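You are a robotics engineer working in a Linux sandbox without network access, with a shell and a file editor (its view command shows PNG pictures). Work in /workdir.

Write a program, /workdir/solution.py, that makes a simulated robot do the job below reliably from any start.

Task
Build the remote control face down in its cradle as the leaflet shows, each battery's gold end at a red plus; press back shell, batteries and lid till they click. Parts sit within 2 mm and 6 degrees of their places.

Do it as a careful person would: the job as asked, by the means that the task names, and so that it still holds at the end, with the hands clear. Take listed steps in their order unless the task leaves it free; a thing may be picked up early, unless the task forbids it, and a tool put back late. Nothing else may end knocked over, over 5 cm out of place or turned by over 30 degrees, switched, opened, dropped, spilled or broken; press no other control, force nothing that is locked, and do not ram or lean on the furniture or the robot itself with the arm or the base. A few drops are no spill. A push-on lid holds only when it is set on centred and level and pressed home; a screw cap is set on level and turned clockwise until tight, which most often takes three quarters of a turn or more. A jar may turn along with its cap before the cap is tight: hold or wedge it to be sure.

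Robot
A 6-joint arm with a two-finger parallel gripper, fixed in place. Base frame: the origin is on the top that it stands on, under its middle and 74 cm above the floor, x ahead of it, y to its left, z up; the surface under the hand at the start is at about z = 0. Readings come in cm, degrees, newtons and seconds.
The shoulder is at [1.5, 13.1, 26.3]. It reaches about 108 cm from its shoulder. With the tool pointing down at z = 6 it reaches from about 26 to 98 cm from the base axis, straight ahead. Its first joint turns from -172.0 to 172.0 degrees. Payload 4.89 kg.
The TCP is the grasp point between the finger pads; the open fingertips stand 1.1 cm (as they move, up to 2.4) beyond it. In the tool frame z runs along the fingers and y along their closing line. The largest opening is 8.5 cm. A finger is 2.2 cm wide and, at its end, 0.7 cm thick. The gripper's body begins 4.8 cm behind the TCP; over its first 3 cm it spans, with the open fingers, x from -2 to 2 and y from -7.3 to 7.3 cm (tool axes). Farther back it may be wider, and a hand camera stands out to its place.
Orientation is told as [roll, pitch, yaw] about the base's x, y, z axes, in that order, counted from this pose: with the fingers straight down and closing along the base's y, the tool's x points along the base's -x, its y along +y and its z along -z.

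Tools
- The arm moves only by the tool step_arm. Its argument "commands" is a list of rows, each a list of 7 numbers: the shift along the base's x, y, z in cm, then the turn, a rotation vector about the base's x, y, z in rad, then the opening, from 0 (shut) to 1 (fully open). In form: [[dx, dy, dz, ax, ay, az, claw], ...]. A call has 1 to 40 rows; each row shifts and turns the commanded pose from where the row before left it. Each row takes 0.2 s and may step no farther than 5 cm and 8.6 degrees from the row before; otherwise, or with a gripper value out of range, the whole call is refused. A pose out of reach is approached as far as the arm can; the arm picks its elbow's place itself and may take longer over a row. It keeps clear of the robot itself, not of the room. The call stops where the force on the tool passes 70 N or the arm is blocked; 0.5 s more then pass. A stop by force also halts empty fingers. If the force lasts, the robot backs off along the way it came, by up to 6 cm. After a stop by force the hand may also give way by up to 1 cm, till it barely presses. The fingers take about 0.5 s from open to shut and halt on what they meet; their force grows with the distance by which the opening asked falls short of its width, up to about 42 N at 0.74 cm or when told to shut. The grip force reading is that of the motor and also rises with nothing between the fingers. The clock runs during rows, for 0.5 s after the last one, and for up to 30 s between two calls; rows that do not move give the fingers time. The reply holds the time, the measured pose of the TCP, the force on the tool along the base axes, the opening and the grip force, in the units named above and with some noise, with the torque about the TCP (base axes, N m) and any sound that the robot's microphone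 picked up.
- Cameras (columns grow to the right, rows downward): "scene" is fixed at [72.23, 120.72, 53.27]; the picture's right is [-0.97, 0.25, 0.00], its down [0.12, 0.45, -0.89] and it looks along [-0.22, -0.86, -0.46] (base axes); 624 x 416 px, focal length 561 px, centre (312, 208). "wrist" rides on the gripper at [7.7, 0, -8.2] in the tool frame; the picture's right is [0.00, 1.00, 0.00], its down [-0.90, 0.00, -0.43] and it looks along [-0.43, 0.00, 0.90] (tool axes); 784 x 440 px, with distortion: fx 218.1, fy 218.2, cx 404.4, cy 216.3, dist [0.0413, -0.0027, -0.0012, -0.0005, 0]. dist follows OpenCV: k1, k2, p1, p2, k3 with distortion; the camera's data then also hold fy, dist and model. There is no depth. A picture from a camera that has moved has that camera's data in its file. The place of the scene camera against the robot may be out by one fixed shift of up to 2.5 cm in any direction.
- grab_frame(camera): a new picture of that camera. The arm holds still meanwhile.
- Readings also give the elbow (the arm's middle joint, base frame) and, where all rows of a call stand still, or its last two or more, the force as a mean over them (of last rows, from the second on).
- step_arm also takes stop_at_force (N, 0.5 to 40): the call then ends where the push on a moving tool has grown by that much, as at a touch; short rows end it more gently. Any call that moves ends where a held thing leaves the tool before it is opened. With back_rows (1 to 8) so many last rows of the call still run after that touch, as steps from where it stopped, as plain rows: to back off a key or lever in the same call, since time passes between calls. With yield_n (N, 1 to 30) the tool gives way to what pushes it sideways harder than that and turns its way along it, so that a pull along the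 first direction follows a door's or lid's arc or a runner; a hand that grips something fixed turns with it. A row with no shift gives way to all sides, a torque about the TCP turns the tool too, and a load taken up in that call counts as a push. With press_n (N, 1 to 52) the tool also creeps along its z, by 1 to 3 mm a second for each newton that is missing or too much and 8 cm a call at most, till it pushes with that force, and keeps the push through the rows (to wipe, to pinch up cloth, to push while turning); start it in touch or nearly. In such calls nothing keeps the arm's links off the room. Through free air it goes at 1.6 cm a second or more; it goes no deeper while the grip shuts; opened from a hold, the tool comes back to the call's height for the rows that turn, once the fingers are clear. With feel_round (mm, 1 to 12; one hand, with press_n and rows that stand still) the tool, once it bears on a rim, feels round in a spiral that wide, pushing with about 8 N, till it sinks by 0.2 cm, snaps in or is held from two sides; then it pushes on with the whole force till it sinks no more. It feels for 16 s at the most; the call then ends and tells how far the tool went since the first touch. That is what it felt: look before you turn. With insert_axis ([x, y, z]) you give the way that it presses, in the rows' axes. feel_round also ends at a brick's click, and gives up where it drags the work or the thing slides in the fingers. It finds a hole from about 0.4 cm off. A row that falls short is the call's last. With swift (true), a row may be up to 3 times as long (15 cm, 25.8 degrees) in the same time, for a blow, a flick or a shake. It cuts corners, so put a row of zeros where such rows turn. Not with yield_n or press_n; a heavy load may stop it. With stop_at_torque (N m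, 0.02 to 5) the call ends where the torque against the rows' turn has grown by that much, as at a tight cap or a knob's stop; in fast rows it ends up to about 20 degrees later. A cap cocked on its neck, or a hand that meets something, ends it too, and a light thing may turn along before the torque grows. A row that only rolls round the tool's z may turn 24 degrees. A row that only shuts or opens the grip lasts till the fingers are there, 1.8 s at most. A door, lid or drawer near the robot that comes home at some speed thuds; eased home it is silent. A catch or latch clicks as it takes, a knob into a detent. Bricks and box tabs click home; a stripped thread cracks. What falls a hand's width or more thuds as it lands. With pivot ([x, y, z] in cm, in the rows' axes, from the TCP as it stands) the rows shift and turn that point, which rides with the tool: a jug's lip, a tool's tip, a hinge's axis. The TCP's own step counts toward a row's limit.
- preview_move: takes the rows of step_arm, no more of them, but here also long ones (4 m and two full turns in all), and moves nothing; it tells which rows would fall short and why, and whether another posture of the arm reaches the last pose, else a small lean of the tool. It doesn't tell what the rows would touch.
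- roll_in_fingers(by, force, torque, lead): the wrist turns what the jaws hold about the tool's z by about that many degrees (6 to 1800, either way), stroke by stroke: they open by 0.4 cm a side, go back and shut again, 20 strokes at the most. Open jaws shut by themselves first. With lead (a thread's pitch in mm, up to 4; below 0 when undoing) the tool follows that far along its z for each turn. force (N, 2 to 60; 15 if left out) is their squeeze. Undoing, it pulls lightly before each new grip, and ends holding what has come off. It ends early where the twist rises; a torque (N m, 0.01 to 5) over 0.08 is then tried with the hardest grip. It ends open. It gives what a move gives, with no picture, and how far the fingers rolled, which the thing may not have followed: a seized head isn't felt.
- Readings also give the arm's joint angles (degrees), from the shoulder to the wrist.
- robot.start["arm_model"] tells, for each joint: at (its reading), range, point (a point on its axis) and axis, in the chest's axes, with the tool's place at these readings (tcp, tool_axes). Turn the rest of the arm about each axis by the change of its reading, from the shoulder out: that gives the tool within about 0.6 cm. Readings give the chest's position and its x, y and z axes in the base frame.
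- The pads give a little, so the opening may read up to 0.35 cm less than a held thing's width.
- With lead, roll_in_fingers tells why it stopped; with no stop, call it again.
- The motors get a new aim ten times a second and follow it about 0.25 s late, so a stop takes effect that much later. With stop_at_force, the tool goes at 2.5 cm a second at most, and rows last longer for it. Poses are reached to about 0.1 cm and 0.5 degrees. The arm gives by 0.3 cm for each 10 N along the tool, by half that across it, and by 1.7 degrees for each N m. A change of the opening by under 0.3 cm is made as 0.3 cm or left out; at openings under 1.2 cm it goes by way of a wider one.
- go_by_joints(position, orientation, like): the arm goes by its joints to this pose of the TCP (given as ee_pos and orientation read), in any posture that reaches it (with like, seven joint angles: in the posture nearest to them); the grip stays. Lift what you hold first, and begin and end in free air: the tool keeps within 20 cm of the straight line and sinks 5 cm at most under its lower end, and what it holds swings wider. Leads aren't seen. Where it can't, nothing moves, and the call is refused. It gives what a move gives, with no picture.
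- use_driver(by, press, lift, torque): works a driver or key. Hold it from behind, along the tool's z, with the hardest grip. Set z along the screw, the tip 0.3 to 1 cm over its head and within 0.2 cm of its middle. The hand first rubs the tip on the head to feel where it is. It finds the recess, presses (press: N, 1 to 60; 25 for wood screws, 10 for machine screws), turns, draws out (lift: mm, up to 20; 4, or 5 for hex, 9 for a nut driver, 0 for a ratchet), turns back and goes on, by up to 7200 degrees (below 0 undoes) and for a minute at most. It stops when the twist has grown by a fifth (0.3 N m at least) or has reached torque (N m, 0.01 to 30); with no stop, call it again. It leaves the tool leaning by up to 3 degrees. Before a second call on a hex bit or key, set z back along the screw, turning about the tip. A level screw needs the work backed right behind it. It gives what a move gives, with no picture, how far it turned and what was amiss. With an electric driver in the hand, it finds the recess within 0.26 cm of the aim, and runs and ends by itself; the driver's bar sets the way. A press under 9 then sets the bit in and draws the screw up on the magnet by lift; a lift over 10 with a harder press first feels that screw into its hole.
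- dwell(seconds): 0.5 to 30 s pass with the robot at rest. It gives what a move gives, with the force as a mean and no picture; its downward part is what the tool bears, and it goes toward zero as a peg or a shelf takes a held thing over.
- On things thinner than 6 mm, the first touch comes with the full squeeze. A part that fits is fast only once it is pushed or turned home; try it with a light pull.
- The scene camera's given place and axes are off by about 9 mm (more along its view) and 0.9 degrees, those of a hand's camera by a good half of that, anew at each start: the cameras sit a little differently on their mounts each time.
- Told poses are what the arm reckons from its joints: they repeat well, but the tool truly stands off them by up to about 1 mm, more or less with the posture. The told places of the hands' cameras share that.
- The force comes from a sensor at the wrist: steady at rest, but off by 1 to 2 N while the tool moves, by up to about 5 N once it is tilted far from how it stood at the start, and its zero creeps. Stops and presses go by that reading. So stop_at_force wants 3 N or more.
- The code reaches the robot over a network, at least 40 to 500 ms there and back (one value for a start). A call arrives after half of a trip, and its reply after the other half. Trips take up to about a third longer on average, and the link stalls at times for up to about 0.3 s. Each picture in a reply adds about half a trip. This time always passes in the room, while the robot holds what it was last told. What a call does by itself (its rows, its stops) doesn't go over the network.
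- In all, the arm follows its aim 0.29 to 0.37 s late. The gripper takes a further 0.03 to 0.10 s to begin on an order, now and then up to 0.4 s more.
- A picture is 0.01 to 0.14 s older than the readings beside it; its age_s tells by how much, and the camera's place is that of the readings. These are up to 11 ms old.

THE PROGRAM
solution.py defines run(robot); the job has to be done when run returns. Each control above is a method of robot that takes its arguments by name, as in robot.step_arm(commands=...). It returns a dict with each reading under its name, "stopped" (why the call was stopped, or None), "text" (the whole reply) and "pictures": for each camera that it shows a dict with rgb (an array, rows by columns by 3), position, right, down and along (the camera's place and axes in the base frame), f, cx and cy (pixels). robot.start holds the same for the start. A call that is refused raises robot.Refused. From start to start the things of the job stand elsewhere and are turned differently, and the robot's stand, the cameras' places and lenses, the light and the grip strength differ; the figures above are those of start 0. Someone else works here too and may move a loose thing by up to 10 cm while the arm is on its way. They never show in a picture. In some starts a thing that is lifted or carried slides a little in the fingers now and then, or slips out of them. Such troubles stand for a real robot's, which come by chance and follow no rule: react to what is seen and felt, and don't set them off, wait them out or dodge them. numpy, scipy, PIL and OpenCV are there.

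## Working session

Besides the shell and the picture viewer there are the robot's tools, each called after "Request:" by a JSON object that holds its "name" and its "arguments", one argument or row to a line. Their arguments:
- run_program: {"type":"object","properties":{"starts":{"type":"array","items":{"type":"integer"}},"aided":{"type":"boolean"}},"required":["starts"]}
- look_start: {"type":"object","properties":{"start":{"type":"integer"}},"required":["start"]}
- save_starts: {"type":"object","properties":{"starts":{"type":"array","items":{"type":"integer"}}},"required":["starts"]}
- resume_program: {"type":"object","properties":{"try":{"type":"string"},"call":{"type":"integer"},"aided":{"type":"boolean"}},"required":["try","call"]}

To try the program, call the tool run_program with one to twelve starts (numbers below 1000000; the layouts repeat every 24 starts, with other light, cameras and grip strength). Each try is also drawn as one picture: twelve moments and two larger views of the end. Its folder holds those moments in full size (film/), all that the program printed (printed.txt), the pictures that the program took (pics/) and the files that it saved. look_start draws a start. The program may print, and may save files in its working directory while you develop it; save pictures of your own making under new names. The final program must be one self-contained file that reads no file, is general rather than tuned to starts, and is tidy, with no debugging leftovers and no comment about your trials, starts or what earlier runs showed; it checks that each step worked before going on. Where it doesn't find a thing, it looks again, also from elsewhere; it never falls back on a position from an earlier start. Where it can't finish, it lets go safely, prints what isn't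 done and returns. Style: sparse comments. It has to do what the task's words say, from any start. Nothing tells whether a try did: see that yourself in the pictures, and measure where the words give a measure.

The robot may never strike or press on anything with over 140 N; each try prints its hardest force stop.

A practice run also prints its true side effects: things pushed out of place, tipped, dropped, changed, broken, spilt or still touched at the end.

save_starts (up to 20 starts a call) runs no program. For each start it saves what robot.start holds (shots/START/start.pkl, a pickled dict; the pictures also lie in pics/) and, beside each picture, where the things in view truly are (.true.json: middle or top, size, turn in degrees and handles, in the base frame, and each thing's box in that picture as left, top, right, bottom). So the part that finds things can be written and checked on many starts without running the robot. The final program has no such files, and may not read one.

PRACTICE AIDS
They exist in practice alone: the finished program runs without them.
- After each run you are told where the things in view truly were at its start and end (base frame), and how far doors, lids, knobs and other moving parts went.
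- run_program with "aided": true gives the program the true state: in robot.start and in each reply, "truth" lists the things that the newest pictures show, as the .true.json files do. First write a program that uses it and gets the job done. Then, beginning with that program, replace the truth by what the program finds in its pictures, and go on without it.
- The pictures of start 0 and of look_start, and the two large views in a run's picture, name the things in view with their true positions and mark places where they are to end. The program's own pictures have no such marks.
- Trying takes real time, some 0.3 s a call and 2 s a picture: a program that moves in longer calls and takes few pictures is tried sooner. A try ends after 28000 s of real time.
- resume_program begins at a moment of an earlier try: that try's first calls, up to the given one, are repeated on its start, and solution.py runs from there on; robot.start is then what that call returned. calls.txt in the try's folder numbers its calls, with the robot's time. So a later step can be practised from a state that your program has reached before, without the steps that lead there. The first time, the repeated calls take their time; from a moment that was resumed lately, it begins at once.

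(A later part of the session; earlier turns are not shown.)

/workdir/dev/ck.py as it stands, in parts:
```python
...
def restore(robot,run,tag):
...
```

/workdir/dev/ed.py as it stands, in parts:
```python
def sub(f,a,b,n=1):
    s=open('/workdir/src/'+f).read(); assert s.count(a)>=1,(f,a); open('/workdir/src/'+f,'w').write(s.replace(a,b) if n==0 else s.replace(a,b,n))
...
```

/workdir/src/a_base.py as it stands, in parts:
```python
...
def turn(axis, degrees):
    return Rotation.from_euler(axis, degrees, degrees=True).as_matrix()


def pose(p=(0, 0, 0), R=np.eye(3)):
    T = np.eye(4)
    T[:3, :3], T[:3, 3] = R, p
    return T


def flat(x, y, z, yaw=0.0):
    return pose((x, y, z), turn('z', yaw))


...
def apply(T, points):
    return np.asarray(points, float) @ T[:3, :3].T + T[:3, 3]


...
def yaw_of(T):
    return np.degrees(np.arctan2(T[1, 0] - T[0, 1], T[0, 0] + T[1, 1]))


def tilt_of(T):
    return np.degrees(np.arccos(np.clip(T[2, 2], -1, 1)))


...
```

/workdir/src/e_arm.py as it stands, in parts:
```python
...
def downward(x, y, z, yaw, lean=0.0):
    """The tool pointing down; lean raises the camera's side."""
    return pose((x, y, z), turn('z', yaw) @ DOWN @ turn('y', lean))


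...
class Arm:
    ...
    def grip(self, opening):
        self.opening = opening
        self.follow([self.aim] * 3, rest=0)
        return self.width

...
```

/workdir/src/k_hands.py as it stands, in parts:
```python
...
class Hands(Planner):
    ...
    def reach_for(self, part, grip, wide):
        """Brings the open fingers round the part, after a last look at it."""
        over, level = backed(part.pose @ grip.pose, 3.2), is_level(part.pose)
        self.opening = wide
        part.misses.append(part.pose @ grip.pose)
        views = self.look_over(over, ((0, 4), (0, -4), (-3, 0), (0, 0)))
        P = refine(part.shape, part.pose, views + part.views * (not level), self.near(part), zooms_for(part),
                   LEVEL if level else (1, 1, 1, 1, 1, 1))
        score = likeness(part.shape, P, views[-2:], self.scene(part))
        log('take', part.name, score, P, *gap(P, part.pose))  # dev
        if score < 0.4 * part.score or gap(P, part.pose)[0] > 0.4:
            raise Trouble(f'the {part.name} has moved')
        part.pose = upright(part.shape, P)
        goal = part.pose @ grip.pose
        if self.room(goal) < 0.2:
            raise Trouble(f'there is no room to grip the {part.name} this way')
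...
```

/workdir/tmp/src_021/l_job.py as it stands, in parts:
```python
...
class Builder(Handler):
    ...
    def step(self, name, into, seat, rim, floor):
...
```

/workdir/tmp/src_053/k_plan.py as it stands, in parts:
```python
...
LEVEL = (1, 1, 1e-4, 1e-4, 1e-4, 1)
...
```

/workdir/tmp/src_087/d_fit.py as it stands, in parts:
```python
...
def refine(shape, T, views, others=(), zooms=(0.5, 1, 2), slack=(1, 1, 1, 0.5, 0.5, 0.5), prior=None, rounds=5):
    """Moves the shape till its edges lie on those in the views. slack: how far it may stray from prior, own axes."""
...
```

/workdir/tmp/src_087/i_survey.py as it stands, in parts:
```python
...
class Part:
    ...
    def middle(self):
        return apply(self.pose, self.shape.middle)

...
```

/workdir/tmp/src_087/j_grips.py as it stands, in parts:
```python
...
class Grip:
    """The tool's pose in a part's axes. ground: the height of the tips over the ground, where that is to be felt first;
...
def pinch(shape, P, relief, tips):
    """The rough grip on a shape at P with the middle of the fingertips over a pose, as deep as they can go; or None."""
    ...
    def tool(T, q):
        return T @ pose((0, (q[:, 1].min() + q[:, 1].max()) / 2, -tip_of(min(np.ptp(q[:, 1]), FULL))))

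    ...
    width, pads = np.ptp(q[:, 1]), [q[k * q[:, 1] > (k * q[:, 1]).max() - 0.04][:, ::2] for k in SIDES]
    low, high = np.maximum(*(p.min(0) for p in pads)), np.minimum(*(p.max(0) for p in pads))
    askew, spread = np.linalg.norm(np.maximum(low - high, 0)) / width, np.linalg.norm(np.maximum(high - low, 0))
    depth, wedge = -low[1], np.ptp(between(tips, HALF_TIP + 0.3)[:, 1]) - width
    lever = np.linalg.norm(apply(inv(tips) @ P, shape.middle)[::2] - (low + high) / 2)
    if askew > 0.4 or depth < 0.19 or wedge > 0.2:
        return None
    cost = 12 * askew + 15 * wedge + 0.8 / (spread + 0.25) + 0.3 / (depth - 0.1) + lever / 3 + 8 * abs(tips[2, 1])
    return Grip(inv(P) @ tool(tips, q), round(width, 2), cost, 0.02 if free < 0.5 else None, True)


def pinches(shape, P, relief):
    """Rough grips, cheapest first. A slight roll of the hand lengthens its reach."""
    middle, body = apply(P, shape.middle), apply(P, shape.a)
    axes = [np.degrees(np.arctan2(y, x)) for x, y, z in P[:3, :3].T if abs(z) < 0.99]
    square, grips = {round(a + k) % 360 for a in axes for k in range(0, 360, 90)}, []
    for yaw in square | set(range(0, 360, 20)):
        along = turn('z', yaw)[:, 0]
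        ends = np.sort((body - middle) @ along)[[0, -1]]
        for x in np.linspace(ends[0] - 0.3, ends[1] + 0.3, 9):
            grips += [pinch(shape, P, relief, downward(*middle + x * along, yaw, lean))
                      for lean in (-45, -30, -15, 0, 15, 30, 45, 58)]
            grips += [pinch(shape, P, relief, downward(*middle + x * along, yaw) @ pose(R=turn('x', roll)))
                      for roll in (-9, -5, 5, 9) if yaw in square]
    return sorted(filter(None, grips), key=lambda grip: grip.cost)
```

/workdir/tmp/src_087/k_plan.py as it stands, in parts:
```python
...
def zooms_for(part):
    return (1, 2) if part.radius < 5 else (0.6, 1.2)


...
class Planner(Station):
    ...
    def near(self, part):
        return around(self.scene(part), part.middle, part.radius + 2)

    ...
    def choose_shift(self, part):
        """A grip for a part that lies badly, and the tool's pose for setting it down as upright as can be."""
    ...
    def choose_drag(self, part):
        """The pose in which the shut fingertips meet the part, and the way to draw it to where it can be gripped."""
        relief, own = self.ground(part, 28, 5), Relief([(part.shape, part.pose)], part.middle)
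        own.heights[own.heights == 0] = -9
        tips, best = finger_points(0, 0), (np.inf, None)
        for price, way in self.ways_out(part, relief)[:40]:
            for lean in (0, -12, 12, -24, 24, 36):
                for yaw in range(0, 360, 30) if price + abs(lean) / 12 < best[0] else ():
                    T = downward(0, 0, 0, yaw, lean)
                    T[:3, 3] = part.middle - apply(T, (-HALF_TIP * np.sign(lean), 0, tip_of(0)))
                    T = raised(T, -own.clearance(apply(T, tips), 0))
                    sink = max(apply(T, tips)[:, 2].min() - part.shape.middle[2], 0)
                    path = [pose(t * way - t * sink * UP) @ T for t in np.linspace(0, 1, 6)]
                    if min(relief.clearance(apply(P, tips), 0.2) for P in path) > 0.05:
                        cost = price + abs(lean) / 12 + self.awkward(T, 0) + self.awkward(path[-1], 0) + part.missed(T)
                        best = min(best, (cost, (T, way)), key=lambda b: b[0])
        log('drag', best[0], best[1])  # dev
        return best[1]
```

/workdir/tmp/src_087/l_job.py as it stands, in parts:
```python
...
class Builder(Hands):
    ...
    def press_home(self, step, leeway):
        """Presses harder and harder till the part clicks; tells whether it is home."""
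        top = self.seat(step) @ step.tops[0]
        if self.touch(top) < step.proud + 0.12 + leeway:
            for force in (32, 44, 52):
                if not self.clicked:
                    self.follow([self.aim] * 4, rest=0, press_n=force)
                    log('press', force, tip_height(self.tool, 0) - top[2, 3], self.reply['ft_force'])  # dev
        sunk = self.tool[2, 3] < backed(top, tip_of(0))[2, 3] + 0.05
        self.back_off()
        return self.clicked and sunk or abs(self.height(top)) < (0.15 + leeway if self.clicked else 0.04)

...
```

View /workdir/tmp/s.png

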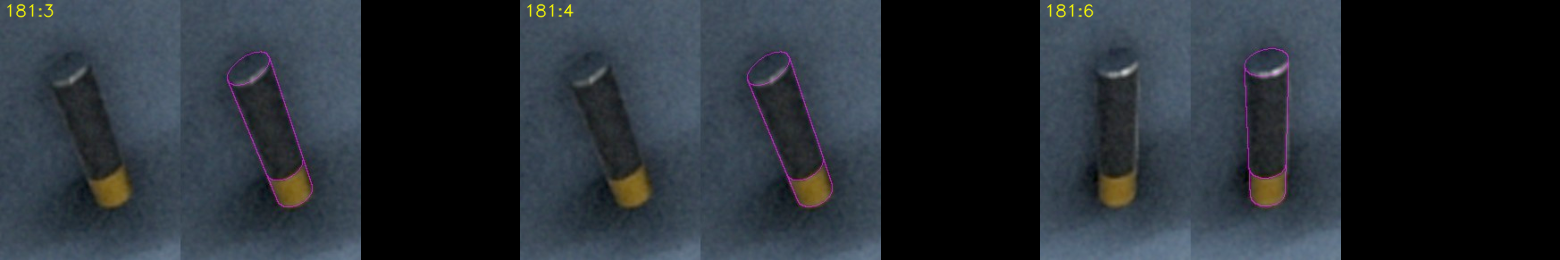

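```bash
cd /workdir && export OMP_NUM_THREADS=1 OPENBLAS_NUM_THREADS=1 && grep -B4 -A2 FORCE runs/053_start81/log.txt | cut -c1-150; PYTHONPATH=dev python3 - <<'EOF'
from ed import *
sub('k_hands.py',"""        P = refine(part.shape, part.pose, views + part.views * (not level), self.near(part), zooms_for(part),
                   LEVEL if level else (1, 1, 1, 1, 1, 1))""","""        P = refine(part.shape, part.pose, views + part.views * (grip.rough or not level or len(views) < 3),
                   self.near(part), zooms_for(part), LEVEL if level else (1, 1, 1, 1, 1, 1))""")
sub('j_grips.py',"""    return Grip(inv(P) @ tool(tips, q), round(width, 2), cost, 0.02""","""    cost += 10 * (shape is BATTERY and width > 1.5)  # held by its ends, it rolls out
    return Grip(inv(P) @ tool(tips, q), round(width, 2), cost, 0.02""")
sub('j_grips.py',"""            grips += [pinch(shape, P, relief, downward(*middle + x * along, yaw) @ pose(R=turn('x', roll)))
                      for roll in (-9, -5, 5, 9) if yaw in square]""","""            grips += [pinch(shape, P, relief, downward(*middle + x * along, yaw, lean) @ pose(R=turn('x', roll)))
                      for lean in (-20, 0, 20) for roll in (-9, -5, 5, 9) if yaw in square]""")
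sub('k_plan.py',"sink = max(apply(T, tips)[:, 2].min() - part.shape.middle[2], 0)","sink = max(apply(T, tips)[:, 2].min() - (part.shape.middle - part.shape.low)[2], 0)")
sub('l_job.py',"for force in (32, 44, 52):","for force in (20, 32, 44) if self.parts[step.name].shape is BATTERY else (32, 44, 52):")
EOF
cat > tmp/t.py <<'EOF'
import sys; sys.path[:0]=['/workdir/src','/workdir/dev']
from ck import *
import os,time; os.chdir('/workdir/tmp')
class R: start=None; Refused=Exception
pp=lambda T:'(%.1f %.1f %.1f y%.0f t%.0f)'%(*T[:3,3],yaw_of(T),tilt_of(T))
for run,ps in (('087_start181',[(51.55,-22.11,-134.5),(51.8,-22.7,-151),(52.33,-23.5,-151.5),(52.33,-23.5,-44),(52.33,-23.5,-90)]),('087_start180',[(23.6,3.3,-139.7),(23.6,3.3,-90),(23.6,3.3,0),(21,3,0)])):
    b=restore(R,run,'first_battery'); p=b.parts['first battery']
    for x,y,a in ps:
        p.pose=flat(x,y,.51,a); t=time.time(); pl=b.choose_shift(p); t=time.time()-t; d=b.choose_drag(p)
        print(x,y,a,pl and (pl[0].width,round(pl[0].cost,1),pp(p.pose@pl[0].pose)),'%.1fs'%t,d and (pp(d[0]),d[1].round(1)))
EOF
python3 tmp/t.py
```

```text
shift 1.44 [(34.37 1.64 2.65 y-69.0 t165.0) (42.46 42.54 2.68 y45.1 t165.0) (42.32 42.39 .05 y-134.6 t0.0)]
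take infrared window .83 (34.29 1.81 .02 y111.4 t0.0) .02 .13
ground -.01
at grip [-.05 -.01 .00] stopped in row 11: the force on the tool changed by as much as was asked; the commanded pose now lies on the row's line, as fa
!FORCE call 333 stopped in row 3: the force on the tool passed its limit at 70 N (the 
gripped .79 .79 31.00 [-.60 -.80 -.50]
inspect infrared window .74 (42.30 42.34 .03 y-135.1 t0.4)
51.55 -22.11 -134.5 (np.float64(1.05), np.float64(3.3), '(50.0 -20.8 2.8 y-16 t159)') 0.7s ('(52.1 -21.9 3.6 y30 t168)', array([-1. ,  1.7,  0. ]))
51.8 -22.7 -151 (np.float64(4.27), np.float64(17.8), '(50.9 -22.8 2.7 y-151 t171)') 0.8s ('(51.3 -22.5 3.5 y150 t144)', array([-1. ,  1.7,  0. ]))
52.33 -23.5 -151.5 None 0.9s None
52.33 -23.5 -44 (np.float64(1.01), np.float64(2.6), '(52.1 -23.2 2.7 y46 t171)') 0.5s ('(51.9 -23.2 3.6 y150 t144)', array([-1.5,  2.6,  0. ]))
52.33 -23.5 -90 None 0.6s ('(51.9 -23.2 3.6 y150 t144)', array([-5. ,  8.7,  0. ]))
23.6 3.3 -139.7 (np.float64(1.02), np.float64(1.3), '(24.3 2.4 2.5 y-50 t135)') 0.7s ('(24.2 3.3 3.6 y0 t144)', array([ 8. , 13.9,  0. ]))
23.6 3.3 -90 (np.float64(1.02), np.float64(1.3), '(25.5 3.3 2.6 y0 t150)') 0.7s ('(24.2 3.3 3.5 y0 t144)', array([11.3, 11.3,  0. ]))
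23.6 3.3 0 (np.float64(1.02), np.float64(2.1), '(23.6 6.7 2.2 y90 t122)') 0.7s ('(24.1 3.3 3.5 y0 t144)', array([11.3, 11.3,  0. ]))
21 3 0 (np.float64(4.22), np.float64(11.8), '(22.3 3.0 2.5 y180 t150)') 0.8s None
```

```bash
cd /workdir && dev/R 087_start181 'first battery' 'first battery'
```

```text
== checkpoint first_battery call 615
```

Request:
{"name": "resume_program", "arguments": {
  "try": "087_start181",
  "call": 615,
  "aided": true
}}

```text
start 181: the program ran to its end; ended at 1236 s after 96 calls; force stops 0; side effects: none; picture: runs/091_start181/film.png
truly, at the start (base frame, cm): front shell middle [60.0, 25.2, 2.1], turned 39.0 degrees; display frame middle [75.2, 25.5, 1.7], turned -140.0 degrees; display middle [70.1, 30.9, 1.7], turned -135.0 degrees; key mat middle [38.9, 25.4, 0.4], turned 171.0 degrees; temperature rocker middle [79.8, 22.6, 0.7], turned 135.0 degrees; power key middle [61.8, 41.3, 0.4], turned 31.0 degrees; infrared window middle [42.4, 0.0, 1.4], turned -79.0 degrees; circuit board middle [55.3, 2.8, 2.1], turned -135.0 degrees; back shell middle [75.9, 46.0, 0.8], turned 10.0 degrees; black battery middle [34.1, 15.8, 0.5], turned 141.0 degrees; black battery middle [44.7, -15.3, 0.5], turned -75.0 degrees; battery lid middle [50.4, -6.5, 1.7], turned -133.0 degrees; parts board middle [49.6, 1.1, 0.8], turned -133.0 degrees; clogged filter middle [29.3, -8.8, 0.8], turned -45.0 degrees; remote control leaflet middle [73.1, -7.5, 13.3], turned -134.0 degrees; parts board middle [67.7, 25.9, 0.8], turned -137.0 degrees
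truly, at the end (base frame, cm): front shell middle [55.8, 16.3, 2.2], turned -135.0 degrees; back shell middle [55.8, 16.3, 3.0], turned -135.0 degrees; black battery middle [34.1, 15.8, 0.5], turned 141.0 degrees; black battery middle [52.3, 18.9, 3.1], turned 45.0 degrees; battery lid middle [50.4, -6.5, 1.7], turned -133.0 degrees; parts board middle [67.7, 25.9, 0.8], turned -137.0 degrees; parts board middle [49.6, 1.1, 0.8], turned -133.0 degrees; remote control leaflet middle [73.1, -7.5, 13.3], turned -134.0 degrees; clogged filter middle [29.3, -8.8, 0.8], turned -45.0 degrees
```

```bash
cd /workdir && dev/L | cut -c1-150 | head -40
```

```text
== checkpoint first_battery call 615
inspect first battery .71 (44.64 -15.28 .51 y-75.0 t0.0) # 1
take first battery -.44 (44.77 -15.16 .51 y-72.7 t0.0) .18 2.28
!TROUBLE the first battery has moved
inspect first battery -.35 (43.18 -13.87 .51 y-13.4 t0.0) # 2
!near .62 (51.40 -21.86 .60 y-137.5 t0.0)
inspect first battery .69 (51.57 -22.09 .51 y-134.8 t0.0) # 3
inspect first battery .63 (51.58 -22.09 .51 y-134.7 t0.0) # 4
shift 5.71 [(49.99 -20.83 2.73 y-16.2 t159.4) (47.68 35.66 2.83 y36.7 t160.0) (49.35 36.84 .56 y-55.2 t4.7)]
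take first battery .55 (51.58 -22.11 .46 y-134.3 t0.0) .00 .04
ground .04
at grip [-.07 .01 .05] stopped in row 11: the force on the tool changed by as much as was asked; the commanded pose now lies on the row's line, as far
gripped 1.04 1.04 24.80 [-.20 -.80 .30]
!travel -.71
inspect first battery .71 (49.27 36.96 .51 y-52.3 t0.0) # 5
inspect first battery .68 (49.26 36.96 .51 y-52.4 t0.0) # 6
take first battery .70 (49.26 36.99 .50 y-51.8 t0.0) .03 .62
at grip [.04 -.05 .01] None
gripped .99 1.02 27.70 [-.90 -.30 -.90]
hold .22 [.00 .00 .68] [.01 .02 .00] .99 28.00 # 7
put (.00 -.01 1.43 y0.1 t0.1) [-.70 -.10 -.80]
sighted .61 (-.04 .18 .00 y-1.0 t0.0) # 8
touch .48
heard snap
press 20 .01 [-2.80 1.00 20.00]
```

```bash
cd /workdir; dev/R
```

```text
(no output)
```

Request:
{"name": "run_program", "arguments": {
  "starts": [186,187,188,189,190,191,192,193,194,195,196,197],
  "aided": true
}}

```text
start 186: the program ran to its end; ended at 1064 s after 584 calls; force stops 0; side effects: none; picture: runs/092_start186/film.png
truly, at the start (base frame, cm): front shell middle [56.4, 29.9, 1.6], turned 84.0 degrees; display frame middle [71.7, 24.5, 1.7], turned -138.0 degrees; display middle [66.4, 29.8, 1.7], turned -133.0 degrees; key mat middle [40.4, 25.2, 0.4], turned -17.0 degrees; temperature rocker middle [59.2, 39.6, 0.4], turned -6.0 degrees; power key middle [72.0, 44.6, 0.4], turned -175.0 degrees; infrared window middle [27.1, 19.2, 0.4], turned -103.0 degrees; circuit board middle [38.0, 9.4, 2.1], turned -122.0 degrees; back shell middle [84.1, 37.3, 0.8], turned -79.0 degrees; black battery middle [38.1, 3.1, 1.3], turned -96.0 degrees; black battery middle [38.1, -14.5, 0.5], turned -176.0 degrees; battery lid middle [35.4, -0.8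, 1.7], turned -120.0 degrees; parts board middle [32.8, 6.4, 0.8], turned -120.0 degrees; parts board middle [64.1, 24.7, 0.8], turned -135.0 degrees
truly, at the end (base frame, cm): front shell middle [52.3, 12.8, 2.2], turned -135.0 degrees; back shell middle [52.3, 12.8, 3.0], turned -135.0 degrees; battery lid middle [49.2, 16.0, 3.7], turned -136.0 degrees; parts board middle [64.1, 24.7, 0.8], turned -135.0 degrees; parts board middle [32.8, 6.4, 0.8], turned -120.0 degrees; remote control leaflet middle [68.5, -11.9, 13.3], turned -142.0 degrees; clogged filter middle [25.7, -12.3, 0.8], turned -45.0 degrees
The remote control is built.

start 187: the program ran to its end; ended at 1044 s after 639 calls; force stops 0; side effects: none; picture: runs/092_start187/film.png
truly, at the start (base frame, cm): front shell middle [73.0, 42.6, 0.6], turned 128.0 degrees; display frame middle [70.6, 25.4, 1.7], turned -136.0 degrees; display middle [65.1, 30.5, 1.7], turned -131.0 degrees; key mat middle [42.9, 34.5, 0.4], turned 141.0 degrees; temperature rocker middle [49.3, 24.4, 0.7], turned -136.0 degrees; power key middle [60.7, 24.6, 1.2], turned 125.0 degrees; infrared window middle [38.4, 20.2, 0.6], turned -101.0 degrees; circuit board middle [46.1, 2.4, 2.1], turned -137.0 degrees; back shell middle [83.2, 27.9, 0.8], turned -139.0 degrees; black battery middle [30.5, -7.4, 0.5], turned -138.0 degrees; black battery middle [27.3, 15.0, 0.5], turned -173.0 degrees; battery lid middle [40.9, -6.7, 1.7], turned -135.0 degrees; parts board middle [63.0, 25.3, 0.8], turned -133.0 degrees; parts board middle [40.4, 0.9, 0.8], turned -135.0 degrees; remote control leaflet middle [64.7, -14.7, 13.3], turned -126.0 degrees
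truly, at the end (base frame, cm): front shell middle [52.3, 12.8, 2.2], turned -135.0 degrees; back shell middle [52.3, 12.8, 3.0], turned -135.0 degrees; battery lid middle [49.1, 16.0, 3.7], turned -135.0 degrees; parts board middle [63.0, 25.3, 0.8], turned -133.0 degrees; parts board middle [40.4, 0.9, 0.8], turned -135.0 degrees; remote control leaflet middle [64.7, -14.7, 13.3], turned -126.0 degrees; clogged filter middle [25.7, -12.3, 0.8], turned -45.0 degrees
The remote control is built.

start 188: the program ran to its end; ended at 1603 s after 552 calls; force stops 0; side effects: none; picture: runs/092_start188/film.png
truly, at the start (base frame, cm): front shell middle [85.1, 51.4, 1.8], turned 141.0 degrees; display frame middle [72.4, 36.9, 1.7], turned -137.0 degrees; display middle [67.0, 42.0, 1.7], turned -132.0 degrees; key mat middle [25.4, 20.6, 0.4], turned -146.0 degrees; temperature rocker middle [31.8, 28.5, 0.4], turned -42.0 degrees; power key middle [45.7, 42.9, 0.4], turned -43.0 degrees; infrared window middle [49.5, 7.1, 0.6], turned 86.0 degrees; circuit board middle [46.1, 16.6, 2.1], turned -137.0 degrees; back shell middle [81.9, 45.7, 0.8], turned -144.0 degrees; black battery middle [34.0, 27.4, 0.5], turned 134.0 degrees; black battery middle [29.7, 11.5, 1.1], turned 171.0 degrees; battery lid middle [40.9, 7.4, 1.7], turned -135.0 degrees
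truly, at the end (base frame, cm): front shell middle [85.0, 51.4, 1.8], turned 141.0 degrees; display frame middle [72.4, 36.9, 1.7], turned -137.0 degrees; display middle [67.0, 42.0, 1.7], turned -132.0 degrees; key mat middle [25.4, 20.6, 0.4], turned -146.0 degrees; temperature rocker middle [31.8, 28.5, 0.4], turned -42.0 degrees; power key middle [45.7, 42.9, 0.4], turned -43.0 degrees; infrared window middle [49.5, 7.1, 0.6], turned 86.0 degrees; circuit board middle [46.1, 16.6, 2.1], turned -137.0 degrees; back shell middle [81.9, 45.7, 0.8], turned -144.0 degrees; black battery middle [34.0, 27.4, 0.5], turned 134.0 degrees; battery lid middle [40.9, 7.4, 1.7], turned -135.0 degrees; parts board middle [64.9, 36.9, 0.8], turned -134.0 degrees
Stopped: the front shell does not go in. Not built in: circuit board, battery lid, front shell, back shell, display, display frame, key mat, rocker, power key, infrared window, first battery, second battery.

start 189: the program ran to its end; ended at 1121 s after 674 calls; force stops 0; side effects: none; picture: runs/092_start189/film.png
truly, at the start (base frame, cm): front shell middle [99.2, -13.5, 1.5], turned 113.0 degrees; display frame middle [78.0, -33.4, 1.7], turned 177.0 degrees; display middle [78.0, -25.9, 1.7], turned -178.0 degrees; key mat middle [67.9, -9.7, 0.4], turned -149.0 degrees; temperature rocker middle [88.7, -43.6, 0.4], turned 139.0 degrees; power key middle [61.3, -39.7, 0.4], turned 20.0 degrees; infrared window middle [25.0, -20.8, 0.6], turned 124.0 degrees; circuit board middle [44.8, -25.3, 2.1], turned 179.0 degrees; back shell middle [89.5, -13.5, 0.8], turned 2.0 degrees; black battery middle [35.3, -17.5, 1.3], turned -120.0 degrees; black battery middle [28.9, -25.7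, 1.0], turned 107.0 degrees; battery lid middle [34.7, -28.2, 1.7], turned -179.0 degrees
truly, at the end (base frame, cm): front shell middle [56.0, -27.9, 2.2], turned 180.0 degrees; back shell middle [56.0, -27.9, 3.0], turned 180.0 degrees; battery lid middle [56.0, -23.5, 3.7], turned 180.0 degrees; parts board middle [39.6, -22.3, 0.8], turned -179.0 degrees; parts board middle [72.8, -27.9, 0.8], turned 180.0 degrees; remote control leaflet middle [46.3, -53.2, 13.3], turned -178.0 degrees; clogged filter middle [19.5, -26.9, 0.8], turned -90.0 degrees
The remote control is built.

start 190: the program ran to its end; ended at 1440 s after 742 calls; force stops 0; side effects: none; picture: runs/092_start190/film.png
truly, at the start (base frame, cm): front shell middle [88.6, 45.2, 2.2], turned 41.0 degrees; display frame middle [79.1, 26.6, 1.7], turned -132.0 degrees; display middle [73.2, 31.3, 1.7], turned -127.0 degrees; key mat middle [45.9, 33.5, 0.4], turned -3.0 degrees; temperature rocker middle [61.6, 53.4, 0.4], turned 71.0 degrees; power key middle [61.1, 6.6, 0.4], turned -46.0 degrees; infrared window middle [41.8, -7.1, 1.4], turned -67.0 degrees; circuit board middle [52.7, 2.0, 2.1], turned -137.0 degrees; back shell middle [90.9, 37.9, 0.8], turned -1.0 degrees; black battery middle [44.3, -0.9, 1.5], turned -135.0 degrees; black battery middle [25.9, 13.2, 0.5], turned 61.0 degrees; battery lid middle [47.6, -7.2, 1.7], turned -135.0 degrees; parts board middle [71.5, 26.0, 0.8], turned -129.0 degrees; parts board middle [47.0, 0.4, 0.8], turned -135.0 degrees
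truly, at the end (base frame, cm): front shell middle [55.8, 16.3, 2.2], turned -135.0 degrees; back shell middle [55.8, 16.3, 3.0], turned -135.0 degrees; battery lid middle [52.7, 19.5, 3.7], turned -135.0 degrees; parts board middle [46.9, 0.4, 0.8], turned -135.0 degrees; parts board middle [71.5, 26.1, 0.8], turned -129.0 degrees; remote control leaflet middle [75.6, -1.9, 13.3], turned -134.0 degrees; clogged filter middle [29.3, -8.8, 0.8], turned -45.0 degrees
The remote control is built.

start 191: the program ran to its end; ended at 985 s after 607 calls; force stops 0; side effects: none; picture: runs/092_start191/film.png
truly, at the start (base frame, cm): front shell middle [44.5, 28.9, 0.6], turned 99.0 degrees; display frame middle [79.0, 33.3, 1.7], turned -147.0 degrees; display middle [74.6, 39.4, 1.7], turned -142.0 degrees; key mat middle [42.6, 20.3, 0.8], turned -160.0 degrees; temperature rocker middle [85.5, 28.4, 0.4], turned -65.0 degrees; power key middle [66.6, 35.0, 1.2], turned -52.0 degrees; infrared window middle [43.6, -8.6, 0.6], turned -55.0 degrees; circuit board middle [53.5, 10.1, 2.1], turned -138.0 degrees; back shell middle [88.2, 47.0, 0.8], turned -3.0 degrees; black battery middle [34.1, 15.5, 0.5], turned -102.0 degrees; black battery middle [44.0, 5.8, 1.3], turned -38.0 degrees; battery lid middle [48.2, 1.0, 1.7], turned -136.0 degrees; parts board middle [47.7, 8.6, 0.8], turned -136.0 degrees; parts board middle [71.5, 34.7, 0.8], turned -144.0 degrees; remote control leaflet middle [82.5, 3.6, 13.3], turned -143.0 degrees
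truly, at the end (base frame, cm): front shell middle [59.4, 19.9, 2.2], turned -135.0 degrees; back shell middle [59.4, 19.9, 3.0], turned -135.0 degrees; battery lid middle [56.2, 23.0, 3.7], turned -135.0 degrees; parts board middle [47.8, 8.6, 0.8], turned -135.0 degrees; parts board middle [71.5, 34.7, 0.8], turned -144.0 degrees; remote control leaflet middle [82.5, 3.6, 13.3], turned -143.0 degrees; clogged filter middle [32.8, -5.2, 0.8], turned -45.0 degrees
The remote control is built.

start 192: the program ran to its end; ended at 1017 s after 616 calls; force stops 0; side effects: none; picture: runs/092_start192/film.png
truly, at the start (base frame, cm): front shell middle [54.9, 52.3, 0.6], turned 115.0 degrees; display frame middle [75.5, 41.1, 1.7], turned -138.0 degrees; display middle [70.2, 46.4, 1.7], turned -133.0 degrees; key mat middle [49.6, -0.7, 0.4], turned -86.0 degrees; temperature rocker middle [45.6, 42.7, 0.4], turned -23.0 degrees; power key middle [86.7, 50.7, 0.4], turned 141.0 degrees; infrared window middle [29.1, 20.0, 0.6], turned 19.0 degrees; circuit board middle [50.6, 15.6, 2.1], turned -144.0 degrees; back shell middle [74.5, 57.9, 0.8], turned -119.0 degrees; black battery middle [40.7, 15.6, 1.5], turned 28.0 degrees; black battery middle [34.6, 29.8, 0.5], turned 65.0 degrees; battery lid middle [44.3, 7.2, 1.7], turned -142.0 degrees
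truly, at the end (base frame, cm): front shell middle [55.8, 30.5, 2.2], turned -135.0 degrees; back shell middle [55.8, 30.5, 3.0], turned -135.0 degrees; battery lid middle [52.6, 33.7, 3.7], turned -135.0 degrees; parts board middle [68.0, 41.3, 0.8], turned -135.0 degrees; parts board middle [44.7, 14.8, 0.8], turned -142.0 degrees; remote control leaflet middle [76.6, 12.1, 13.3], turned -129.0 degrees; clogged filter middle [29.3, 5.4, 0.8], turned -45.0 degrees
The remote control is built.

start 193: the program ran to its end; ended at 929 s after 586 calls; force stops 0; side effects: none; picture: runs/092_start193/film.png
truly, at the start (base frame, cm): front shell middle [79.0, -22.9, 1.2], turned 162.0 degrees; display frame middle [73.2, -22.5, 1.7], turned 173.0 degrees; display middle [73.8, -15.0, 1.7], turned 178.0 degrees; key mat middle [23.9, -22.4, 0.9], turned 14.0 degrees; temperature rocker middle [49.7, -5.6, 0.4], turned -84.0 degrees; power key middle [54.6, 2.7, 0.4], turned -95.0 degrees; infrared window middle [58.3, -1.3, 0.6], turned -159.0 degrees; circuit board middle [38.8, -17.5, 2.1], turned -170.0 degrees; back shell middle [92.0, -10.8, 0.8], turned 171.0 degrees; black battery middle [30.2, -15.3, 1.5], turned -168.0 degrees; black battery middle [24.5, -32.4, 0.5], turned -178.0 degrees; battery lid middle [29.5, -22.4, 1.7], turned -168.0 degrees; remote control leaflet middle [52.1, -47.7, 13.3], turned 175.0 degrees; parts board middle [68.4, -16.6, 0.8], turned 176.0 degrees; parts board middle [33.1, -15.6, 0.8], turned -168.0 degrees
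truly, at the end (base frame, cm): front shell middle [51.0, -17.9, 2.2], turned 180.0 degrees; back shell middle [51.0, -17.9, 3.0], turned 180.0 degrees; battery lid middle [51.0, -13.4, 3.7], turned 180.0 degrees; parts board middle [68.4, -16.6, 0.8], turned 176.0 degrees; parts board middle [33.1, -15.6, 0.8], turned -168.0 degrees; remote control leaflet middle [52.1, -47.7, 13.3], turned 175.0 degrees; clogged filter middle [14.5, -16.9, 0.8], turned -90.0 degrees
The remote control is built.

start 194: the program ran to its end; ended at 986 s after 590 calls; force stops 0; side effects: none; picture: runs/092_start194/film.png
truly, at the start (base frame, cm): front shell middle [64.6, 31.0, 2.0], turned 64.0 degrees; display frame middle [75.9, 25.7, 1.7], turned -142.0 degrees; display middle [71.0, 31.3, 1.8], turned -137.0 degrees; key mat middle [47.7, 36.6, 0.4], turned -173.0 degrees; temperature rocker middle [56.9, 23.9, 0.9], turned 124.0 degrees; infrared window middle [41.9, 23.8, 0.6], turned 24.0 degrees; circuit board middle [51.0, 2.7, 2.1], turned -140.0 degrees; back shell middle [78.5, 42.9, 0.8], turned 58.0 degrees; black battery middle [30.8, 13.1, 0.5], turned -132.0 degrees; black battery middle [34.3, 3.1, 1.3], turned -103.0 degrees; battery lid middle [45.3, -6.2, 1.7], turned -138.0 degrees
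truly, at the end (base frame, cm): front shell middle [55.8, 16.4, 2.2], turned -135.0 degrees; back shell middle [55.8, 16.4, 3.0], turned -135.0 degrees; battery lid middle [52.7, 19.5, 3.7], turned -135.0 degrees; parts board middle [68.4, 26.4, 0.8], turned -139.0 degrees; parts board middle [45.1, 1.4, 0.8], turned -138.0 degrees; remote control leaflet middle [69.0, -10.1, 13.3], turned -144.0 degrees; clogged filter middle [29.3, -8.8, 0.8], turned -45.0 degrees
The remote control is built.

start 195: the program ran to its end; ended at 1279 s after 708 calls; force stops 0; side effects: none; picture: runs/092_start195/film.png
truly, at the start (base frame, cm): front shell middle [83.5, 38.6, 2.0], turned -136.0 degrees; display frame middle [79.5, 33.0, 1.7], turned -136.0 degrees; display middle [74.0, 38.1, 1.7], turned -131.0 degrees; key mat middle [51.2, 37.8, 0.4], turned -136.0 degrees; temperature rocker middle [59.3, 46.6, 0.4], turned 153.0 degrees; power key middle [78.7, 21.4, 0.4], turned 42.0 degrees; infrared window middle [44.1, 27.5, 0.6], turned 62.0 degrees; circuit board middle [52.3, 5.9, 2.1], turned -132.0 degrees; back shell middle [90.0, 44.2, 0.8], turned -44.0 degrees; black battery middle [31.0, 17.3, 0.5], turned 98.0 degrees; black battery middle [38.4, 0.9, 1.4], turned -118.0 degrees; battery lid middle [47.9, -3.7, 1.7], turned -130.0 degrees
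truly, at the end (base frame, cm): front shell middle [59.4, 19.8, 2.2], turned -135.0 degrees; back shell middle [59.4, 19.8, 3.0], turned -135.0 degrees; battery lid middle [56.3, 23.0, 3.8], turned -137.0 degrees; parts board middle [71.5, 31.9, 0.8], turned -135.0 degrees; parts board middle [46.7, 3.8, 0.8], turned -130.0 degrees; remote control leaflet middle [80.9, 1.3, 13.3], turned -126.0 degrees; clogged filter middle [32.8, -5.2, 0.8], turned -45.0 degrees
The remote control is built.

start 196: the program ran to its end; ended at 1202 s after 619 calls; force stops 0; side effects: none; picture: runs/092_start196/film.png
truly, at the start (base frame, cm): front shell middle [47.6, 42.9, 1.1], turned 127.0 degrees; display frame middle [78.8, 31.5, 1.7], turned -138.0 degrees; display middle [73.5, 36.8, 1.7], turned -133.0 degrees; key mat middle [43.7, 35.2, 0.4], turned -121.0 degrees; temperature rocker middle [67.1, 24.2, 1.2], turned 33.0 degrees; power key middle [68.3, 43.7, 0.8], turned -105.0 degrees; infrared window middle [35.8, 17.0, 0.6], turned -83.0 degrees; circuit board middle [53.5, 9.0, 2.1], turned -138.0 degrees; back shell middle [86.9, 46.8, 0.8], turned -89.0 degrees; black battery middle [38.6, 23.2, 0.5], turned 82.0 degrees; black battery middle [31.1, 25.8, 0.5], turned 171.0 degrees; battery lid middle [48.1, -0.1, 1.7], turned -136.0 degrees
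truly, at the end (base frame, cm): front shell middle [59.4, 19.9, 2.2], turned -135.0 degrees; back shell middle [59.4, 19.9, 3.0], turned -135.0 degrees; battery lid middle [56.2, 23.0, 3.7], turned -134.0 degrees; parts board middle [71.2, 32.0, 0.8], turned -135.0 degrees; parts board middle [47.7, 7.6, 0.8], turned -136.0 degrees; remote control leaflet middle [84.4, 6.7, 13.3], turned -120.0 degrees; clogged filter middle [32.8, -5.2, 0.8], turned -45.0 degrees
The remote control is built.

start 197: the program ran to its end; ended at 1970 s after 1124 calls; force stops 0; side effects: none; picture: runs/092_start197/film.png
truly, at the start (base frame, cm): front shell middle [43.3, 48.5, 1.0], turned -142.0 degrees; display frame middle [67.3, 41.9, 1.7], turned -134.0 degrees; display middle [61.7, 46.9, 1.7], turned -129.0 degrees; key mat middle [39.8, 32.0, 0.4], turned 144.0 degrees; temperature rocker middle [83.7, 28.3, 0.4], turned 107.0 degrees; power key middle [68.6, 18.2, 0.4], turned 165.0 degrees; infrared window middle [35.3, 22.3, 0.6], turned -11.0 degrees; circuit board middle [52.9, 10.5, 2.1], turned -125.0 degrees; back shell middle [87.7, 43.7, 0.8], turned -91.0 degrees; black battery middle [38.9, 10.6, 1.3], turned 126.0 degrees; black battery middle [32.7, 31.6, 0.5], turned -130.0 degrees; battery lid middle [49.7, 0.5, 1.7], turned -123.0 degrees; parts board middle [59.8, 41.6, 0.8], turned -131.0 degrees; parts board middle [47.6, 7.8, 0.8], turned -123.0 degrees
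truly, at the end (base frame, cm): front shell middle [55.8, 23.4, 2.2], turned -135.0 degrees; back shell middle [55.8, 23.4, 3.0], turned -135.0 degrees; battery lid middle [52.6, 26.6, 3.7], turned -135.0 degrees; parts board middle [59.8, 41.6, 0.8], turned -131.0 degrees; parts board middle [47.6, 7.8, 0.8], turned -123.0 degrees; remote control leaflet middle [74.2, -0.3, 13.3], turned -137.0 degrees; clogged filter middle [29.3, -1.7, 0.8], turned -45.0 degrees
The remote control is built.
```

```bash
cd /workdir; W=450 dev/S; dev/A
```

```text
186(L18) [infrared_window] shift; [battery_lid] END;
187(L19) [rocker] shift; [first_battery] shift; [second_battery] shift; T: has slipped out; [battery_lid] END;
188(L20) [front_shell] near .51 (84.88 51.53 2.38 y141.8 t0.0); near .27 (92.30 59.94 -.01 y-41.2 t12.0); near .24 (83.48 51.87 -.41 y128.7 t12.0); near .23 (83.38 53.03 2.38 y122.2 t0.0); near .21 (81.63 44.53 1.98 y37.3 t0.0); T: is not held; T: is not held; T: is not held; T: is not held; T: is not held; T: is not held; T: is not held; T: is not held; T: is not held; T: is not held; T: is not held; T: is not held; T: is not held; T: is not held; T: is 
189(L21) [front_shell] SLID .51 [.23 .64 -.32] [.12 -.01 -.20]; stuck .79; coax (.39 -.55 .00 y0.0 t0.0) -.10; [rocker] shift; [infrared_window] shift; [first_battery] coax (.05 .27 .00 y0.1 t0.1) -.11; [second_battery] near .47 (28.90 -25.66 1.00 y105.1 t0.0); [battery_lid] END;
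190(L22) [front_shell] shift; T: has slipped out; [display_frame] T: has slipped out; shift; [back_shell] T: has slipped out; [second_battery] shift; T: has slipped out; [battery_lid] END;
191(L23) [key_mat] shift; [second_battery] T: has slipped out; T: has slipped out; [battery_lid] END;
192(L0) [power_key] shift; [first_battery] coax (-.05 .16 .00 y-.4 t0.1) -.09; [battery_lid] END;
193(L1) [key_mat] shift; [battery_lid] END;
194(L2) [rocker] shift; [second_battery] shift; [battery_lid] END;
195(L3) [front_shell] shift; T: is not held; shift; [rocker] T: has slipped out; T: has slipped out; near .41 (60.20 35.16 1.40 y0.0 t180.0); shift; [battery_lid] END;
196(L4) [power_key] shift; [infrared_window] near .61 (30.28 20.40 .43 y-82.5 t0.0); [battery_lid] END;
197(L5) [front_shell] stuck .50; coax (.03 .02 .00 y-4.7 t0.0) -.01; coax (-.02 -.04 .00 y-4.9 t0.0) -.01; coax (.02 -.04 .00 y-4.7 t0.0) -.01; stuck .45; coax (-.05 .02 .00 y-4.7 t0.0) .01; coax (.02 -.05 .00 y-4.7 t0.0) -.01; coax (.03 -.06 .00 y-4.7 t0.0) -.01; stuck .49; coax (.02 -.06 .00 y-4.8 t0.0) .00; coax (.00 -.04 .00 y-4.8 t0.0) .01; coax (.02 -.05 .00 y-4.7 t0.0) .04; stuck .43; coax (.03 .01 .00 y-4.8 t0.0) .08; coax (-.02 -.01 .00 y-5.0 t0
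188 10 ['frame .7 14.2 z1.7 y82 t0', 'display 8.1 13.6 z1.7 y87 t0', 'rocker 28.7 50.3 z0.4 y177 t0', 'key 23.4 29.4 z0.4 y176 t0', 'mat 26.9 61.4 z0.4 y73 t0', 'window -.3 49.1 z0.6 y-55 t0', 'board 8.3 49.7 z2.1 y82 t0', 'shell -1.2 6.4 z0.8 y75 t0', 'lid 6.6 66.4 z1.7 y84 t0', 'bat 24.5 55.2 z0.5 y-7']
```

```bash
cd /workdir; dev/L 092_start188 | cut -c1-170 | sed -n 1,40p; echo; dev/L 092_start195 | cut -c1-250 | tail -14; echo; dev/L 092_start197 | cut -c1-170 | head -16;  dev/L 092_start197 | grep -n "gauge\|check" | head -3
```

```text
stock [[filter .60] [circuit b .82] [battery l .65] [front she .61] [back shel .66] [display .55] [display f .29] [key mat .61] [rocker .54] [power key .77] [infrared  .7
== checkpoint front_shell call 27
inspect front shell .23 (85.43 51.04 1.14 y149.3 t9.9) # 1
!near .51 (84.88 51.53 2.38 y141.8 t0.0)
!near .27 (92.30 59.94 -.01 y-41.2 t12.0)
!near .24 (83.48 51.87 -.41 y128.7 t12.0)
!near .23 (83.38 53.03 2.38 y122.2 t0.0)
!near .21 (81.63 44.53 1.98 y37.3 t0.0)
inspect front shell .49 (84.89 51.41 2.49 y141.2 t9.0) # 2
take front shell .54 (84.90 51.28 2.35 y142.2 t7.7) .19 1.64
at grip [.00 -.02 .00] None
gripped 5.24 5.46 .00 [.30 -.50 -.70]
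!TROUBLE the front shell is not held
inspect front shell .49 (84.90 51.38 2.45 y141.3 t8.8) # 3
inspect front shell .48 (84.95 51.39 2.38 y141.3 t8.7) # 4
take front shell .71 (85.02 51.27 2.40 y141.3 t8.7) .14 1.12
at grip [.00 .00 .03] None
gripped 5.24 5.46 .00 [.30 .60 .00]
!TROUBLE the front shell is not held
inspect front shell .48 (84.89 51.40 2.42 y141.3 t8.6) # 5
inspect front shell .46 (84.91 51.40 2.39 y141.3 t8.6) # 6
take front shell .62 (84.96 51.30 2.24 y141.9 t8.1) .18 1.34
at grip [.00 -.04 -.01] None
gripped 5.24 5.46 .10 [-.30 .30 .00]
!TROUBLE the front shell is not held
inspect front shell .49 (84.89 51.37 2.42 y141.4 t8.6) # 7
inspect front shell .48 (84.94 51.36 2.34 y141.4 t8.7) # 8
take front shell .74 (85.03 51.23 2.36 y141.4 t8.5) .16 2.79
at grip [-.01 -.02 -.02] None
gripped 5.24 5.46 .00 [.10 -.20 .10]
!TROUBLE the front shell is not held
inspect front shell .48 (84.91 51.39 2.46 y141.4 t8.6) # 9
inspect front shell .48 (84.97 51.37 2.41 y141.5 t9.2) # 10
take front shell .62 (85.01 51.30 2.22 y141.8 t7.9) .20 1.65
at grip [-.01 -.01 .03] None
gripped 5.24 5.46 .00 [-.50 .50 .20]
!TROUBLE the front shell is not held
inspect front shell .49 (84.89 51.40 2.43 y141.3 t8.6) # 11
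inspect front shell .48 (84.92 51.38 2.37 y141.4 t8.6) # 12
take front shell .70 (85.03 51.25 2.35 y141.4 t8.6) .17 2.06

press 20 -.01 [-4.00 1.70 19.00]
== checkpoint battery_lid call 665
inspect battery lid .87 (47.96 -3.80 1.62 y-129.5 t0.1) # 46
take battery lid .89 (47.95 -3.78 1.62 y-129.5 t0.0) .02 .06
at grip [-.03 -.05 .00] None
gripped 3.08 3.08 17.30 [.00 .70 .00]
hold .34 [.00 .00 -.82] [-.02 .03 .00] 3.08 16.90 # 47
put (.02 .00 .56 y-.0 t0.2) [-.40 .70 .10]
sighted .25 (.01 .16 .00 y-1.7 t0.0) # 48
touch .17
heard snap
press 32 .03 [-7.20 -1.40 29.30]
AUDIT frame 0 -.1 z2.0 y0 t0 | display 0 -.1 z2.1 y0 t0 | rocker -.1 -.1 z1.8 y0 t0 | key 0 0 z1.8 y-180 t0 | mat -.1 -.1 z1.8 y0 t0 | window -.1 -.1 z2.4 y0 t0 | board 0 -.1 z2.7 y0 t0 | shell 0 0 z3.0 y0 t0 | lid 0 0 z3.9 y-2 t0 | bat -.7 -.2 z3.1 
END

stock [[filter .70] [circuit b .94] [battery l .96] [front she .55] [back shel .91] [display .89] [display f .41] [key mat .43] [rocker .59] [power key .68] [infrared  .6
== checkpoint front_shell call 27
inspect front shell .86 (43.27 48.52 .40 y-141.5 t3.2) # 1
take front shell .92 (43.29 48.53 .41 y-141.5 t3.0) .02 .39
at grip [.00 .02 .00] None
gripped 5.52 5.46 15.80 [-.70 .10 .40]
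hold .77 [.03 -.02 -.09] [-.03 .02 .00] 5.52 16.40 # 2
!stuck .50
[-.03 -.11 -.58] stopped in row 2: it sank and bears agai
put (.02 .08 -.09 y-4.1 t0.8) [.40 1.20 -.20]
sighted .83 (.02 .03 .00 y-4.7 t0.0) # 3
inspect front shell .82 (55.75 23.37 1.55 y-134.7 t0.3) # 4
touch -.37
!coax (.03 .02 .00 y-4.7 t0.0) -.01
sighted .83 (-.01 -.02 .00 y-4.9 t0.0) # 5
inspect front shell .81 (55.73 23.45 1.58 y-134.9 t0.3) # 6
2:== checkpoint front_shell call 27
126:gauge 10 -.08 [.02 .03 .03 .13 -.16 .32] (-.01 .00 1.52 y-4.8 t0.0)
127:== checkpoint display_frame call 574
```

```bash
cd /workdir && dev/P 092_start188:1,2,3 092_start197:2,3,4 && ls runs/092_start188/pics | head -5
```

```text
000_scene.json
000_scene.png
000_wrist.json
000_wrist.png
003_wrist.json
```

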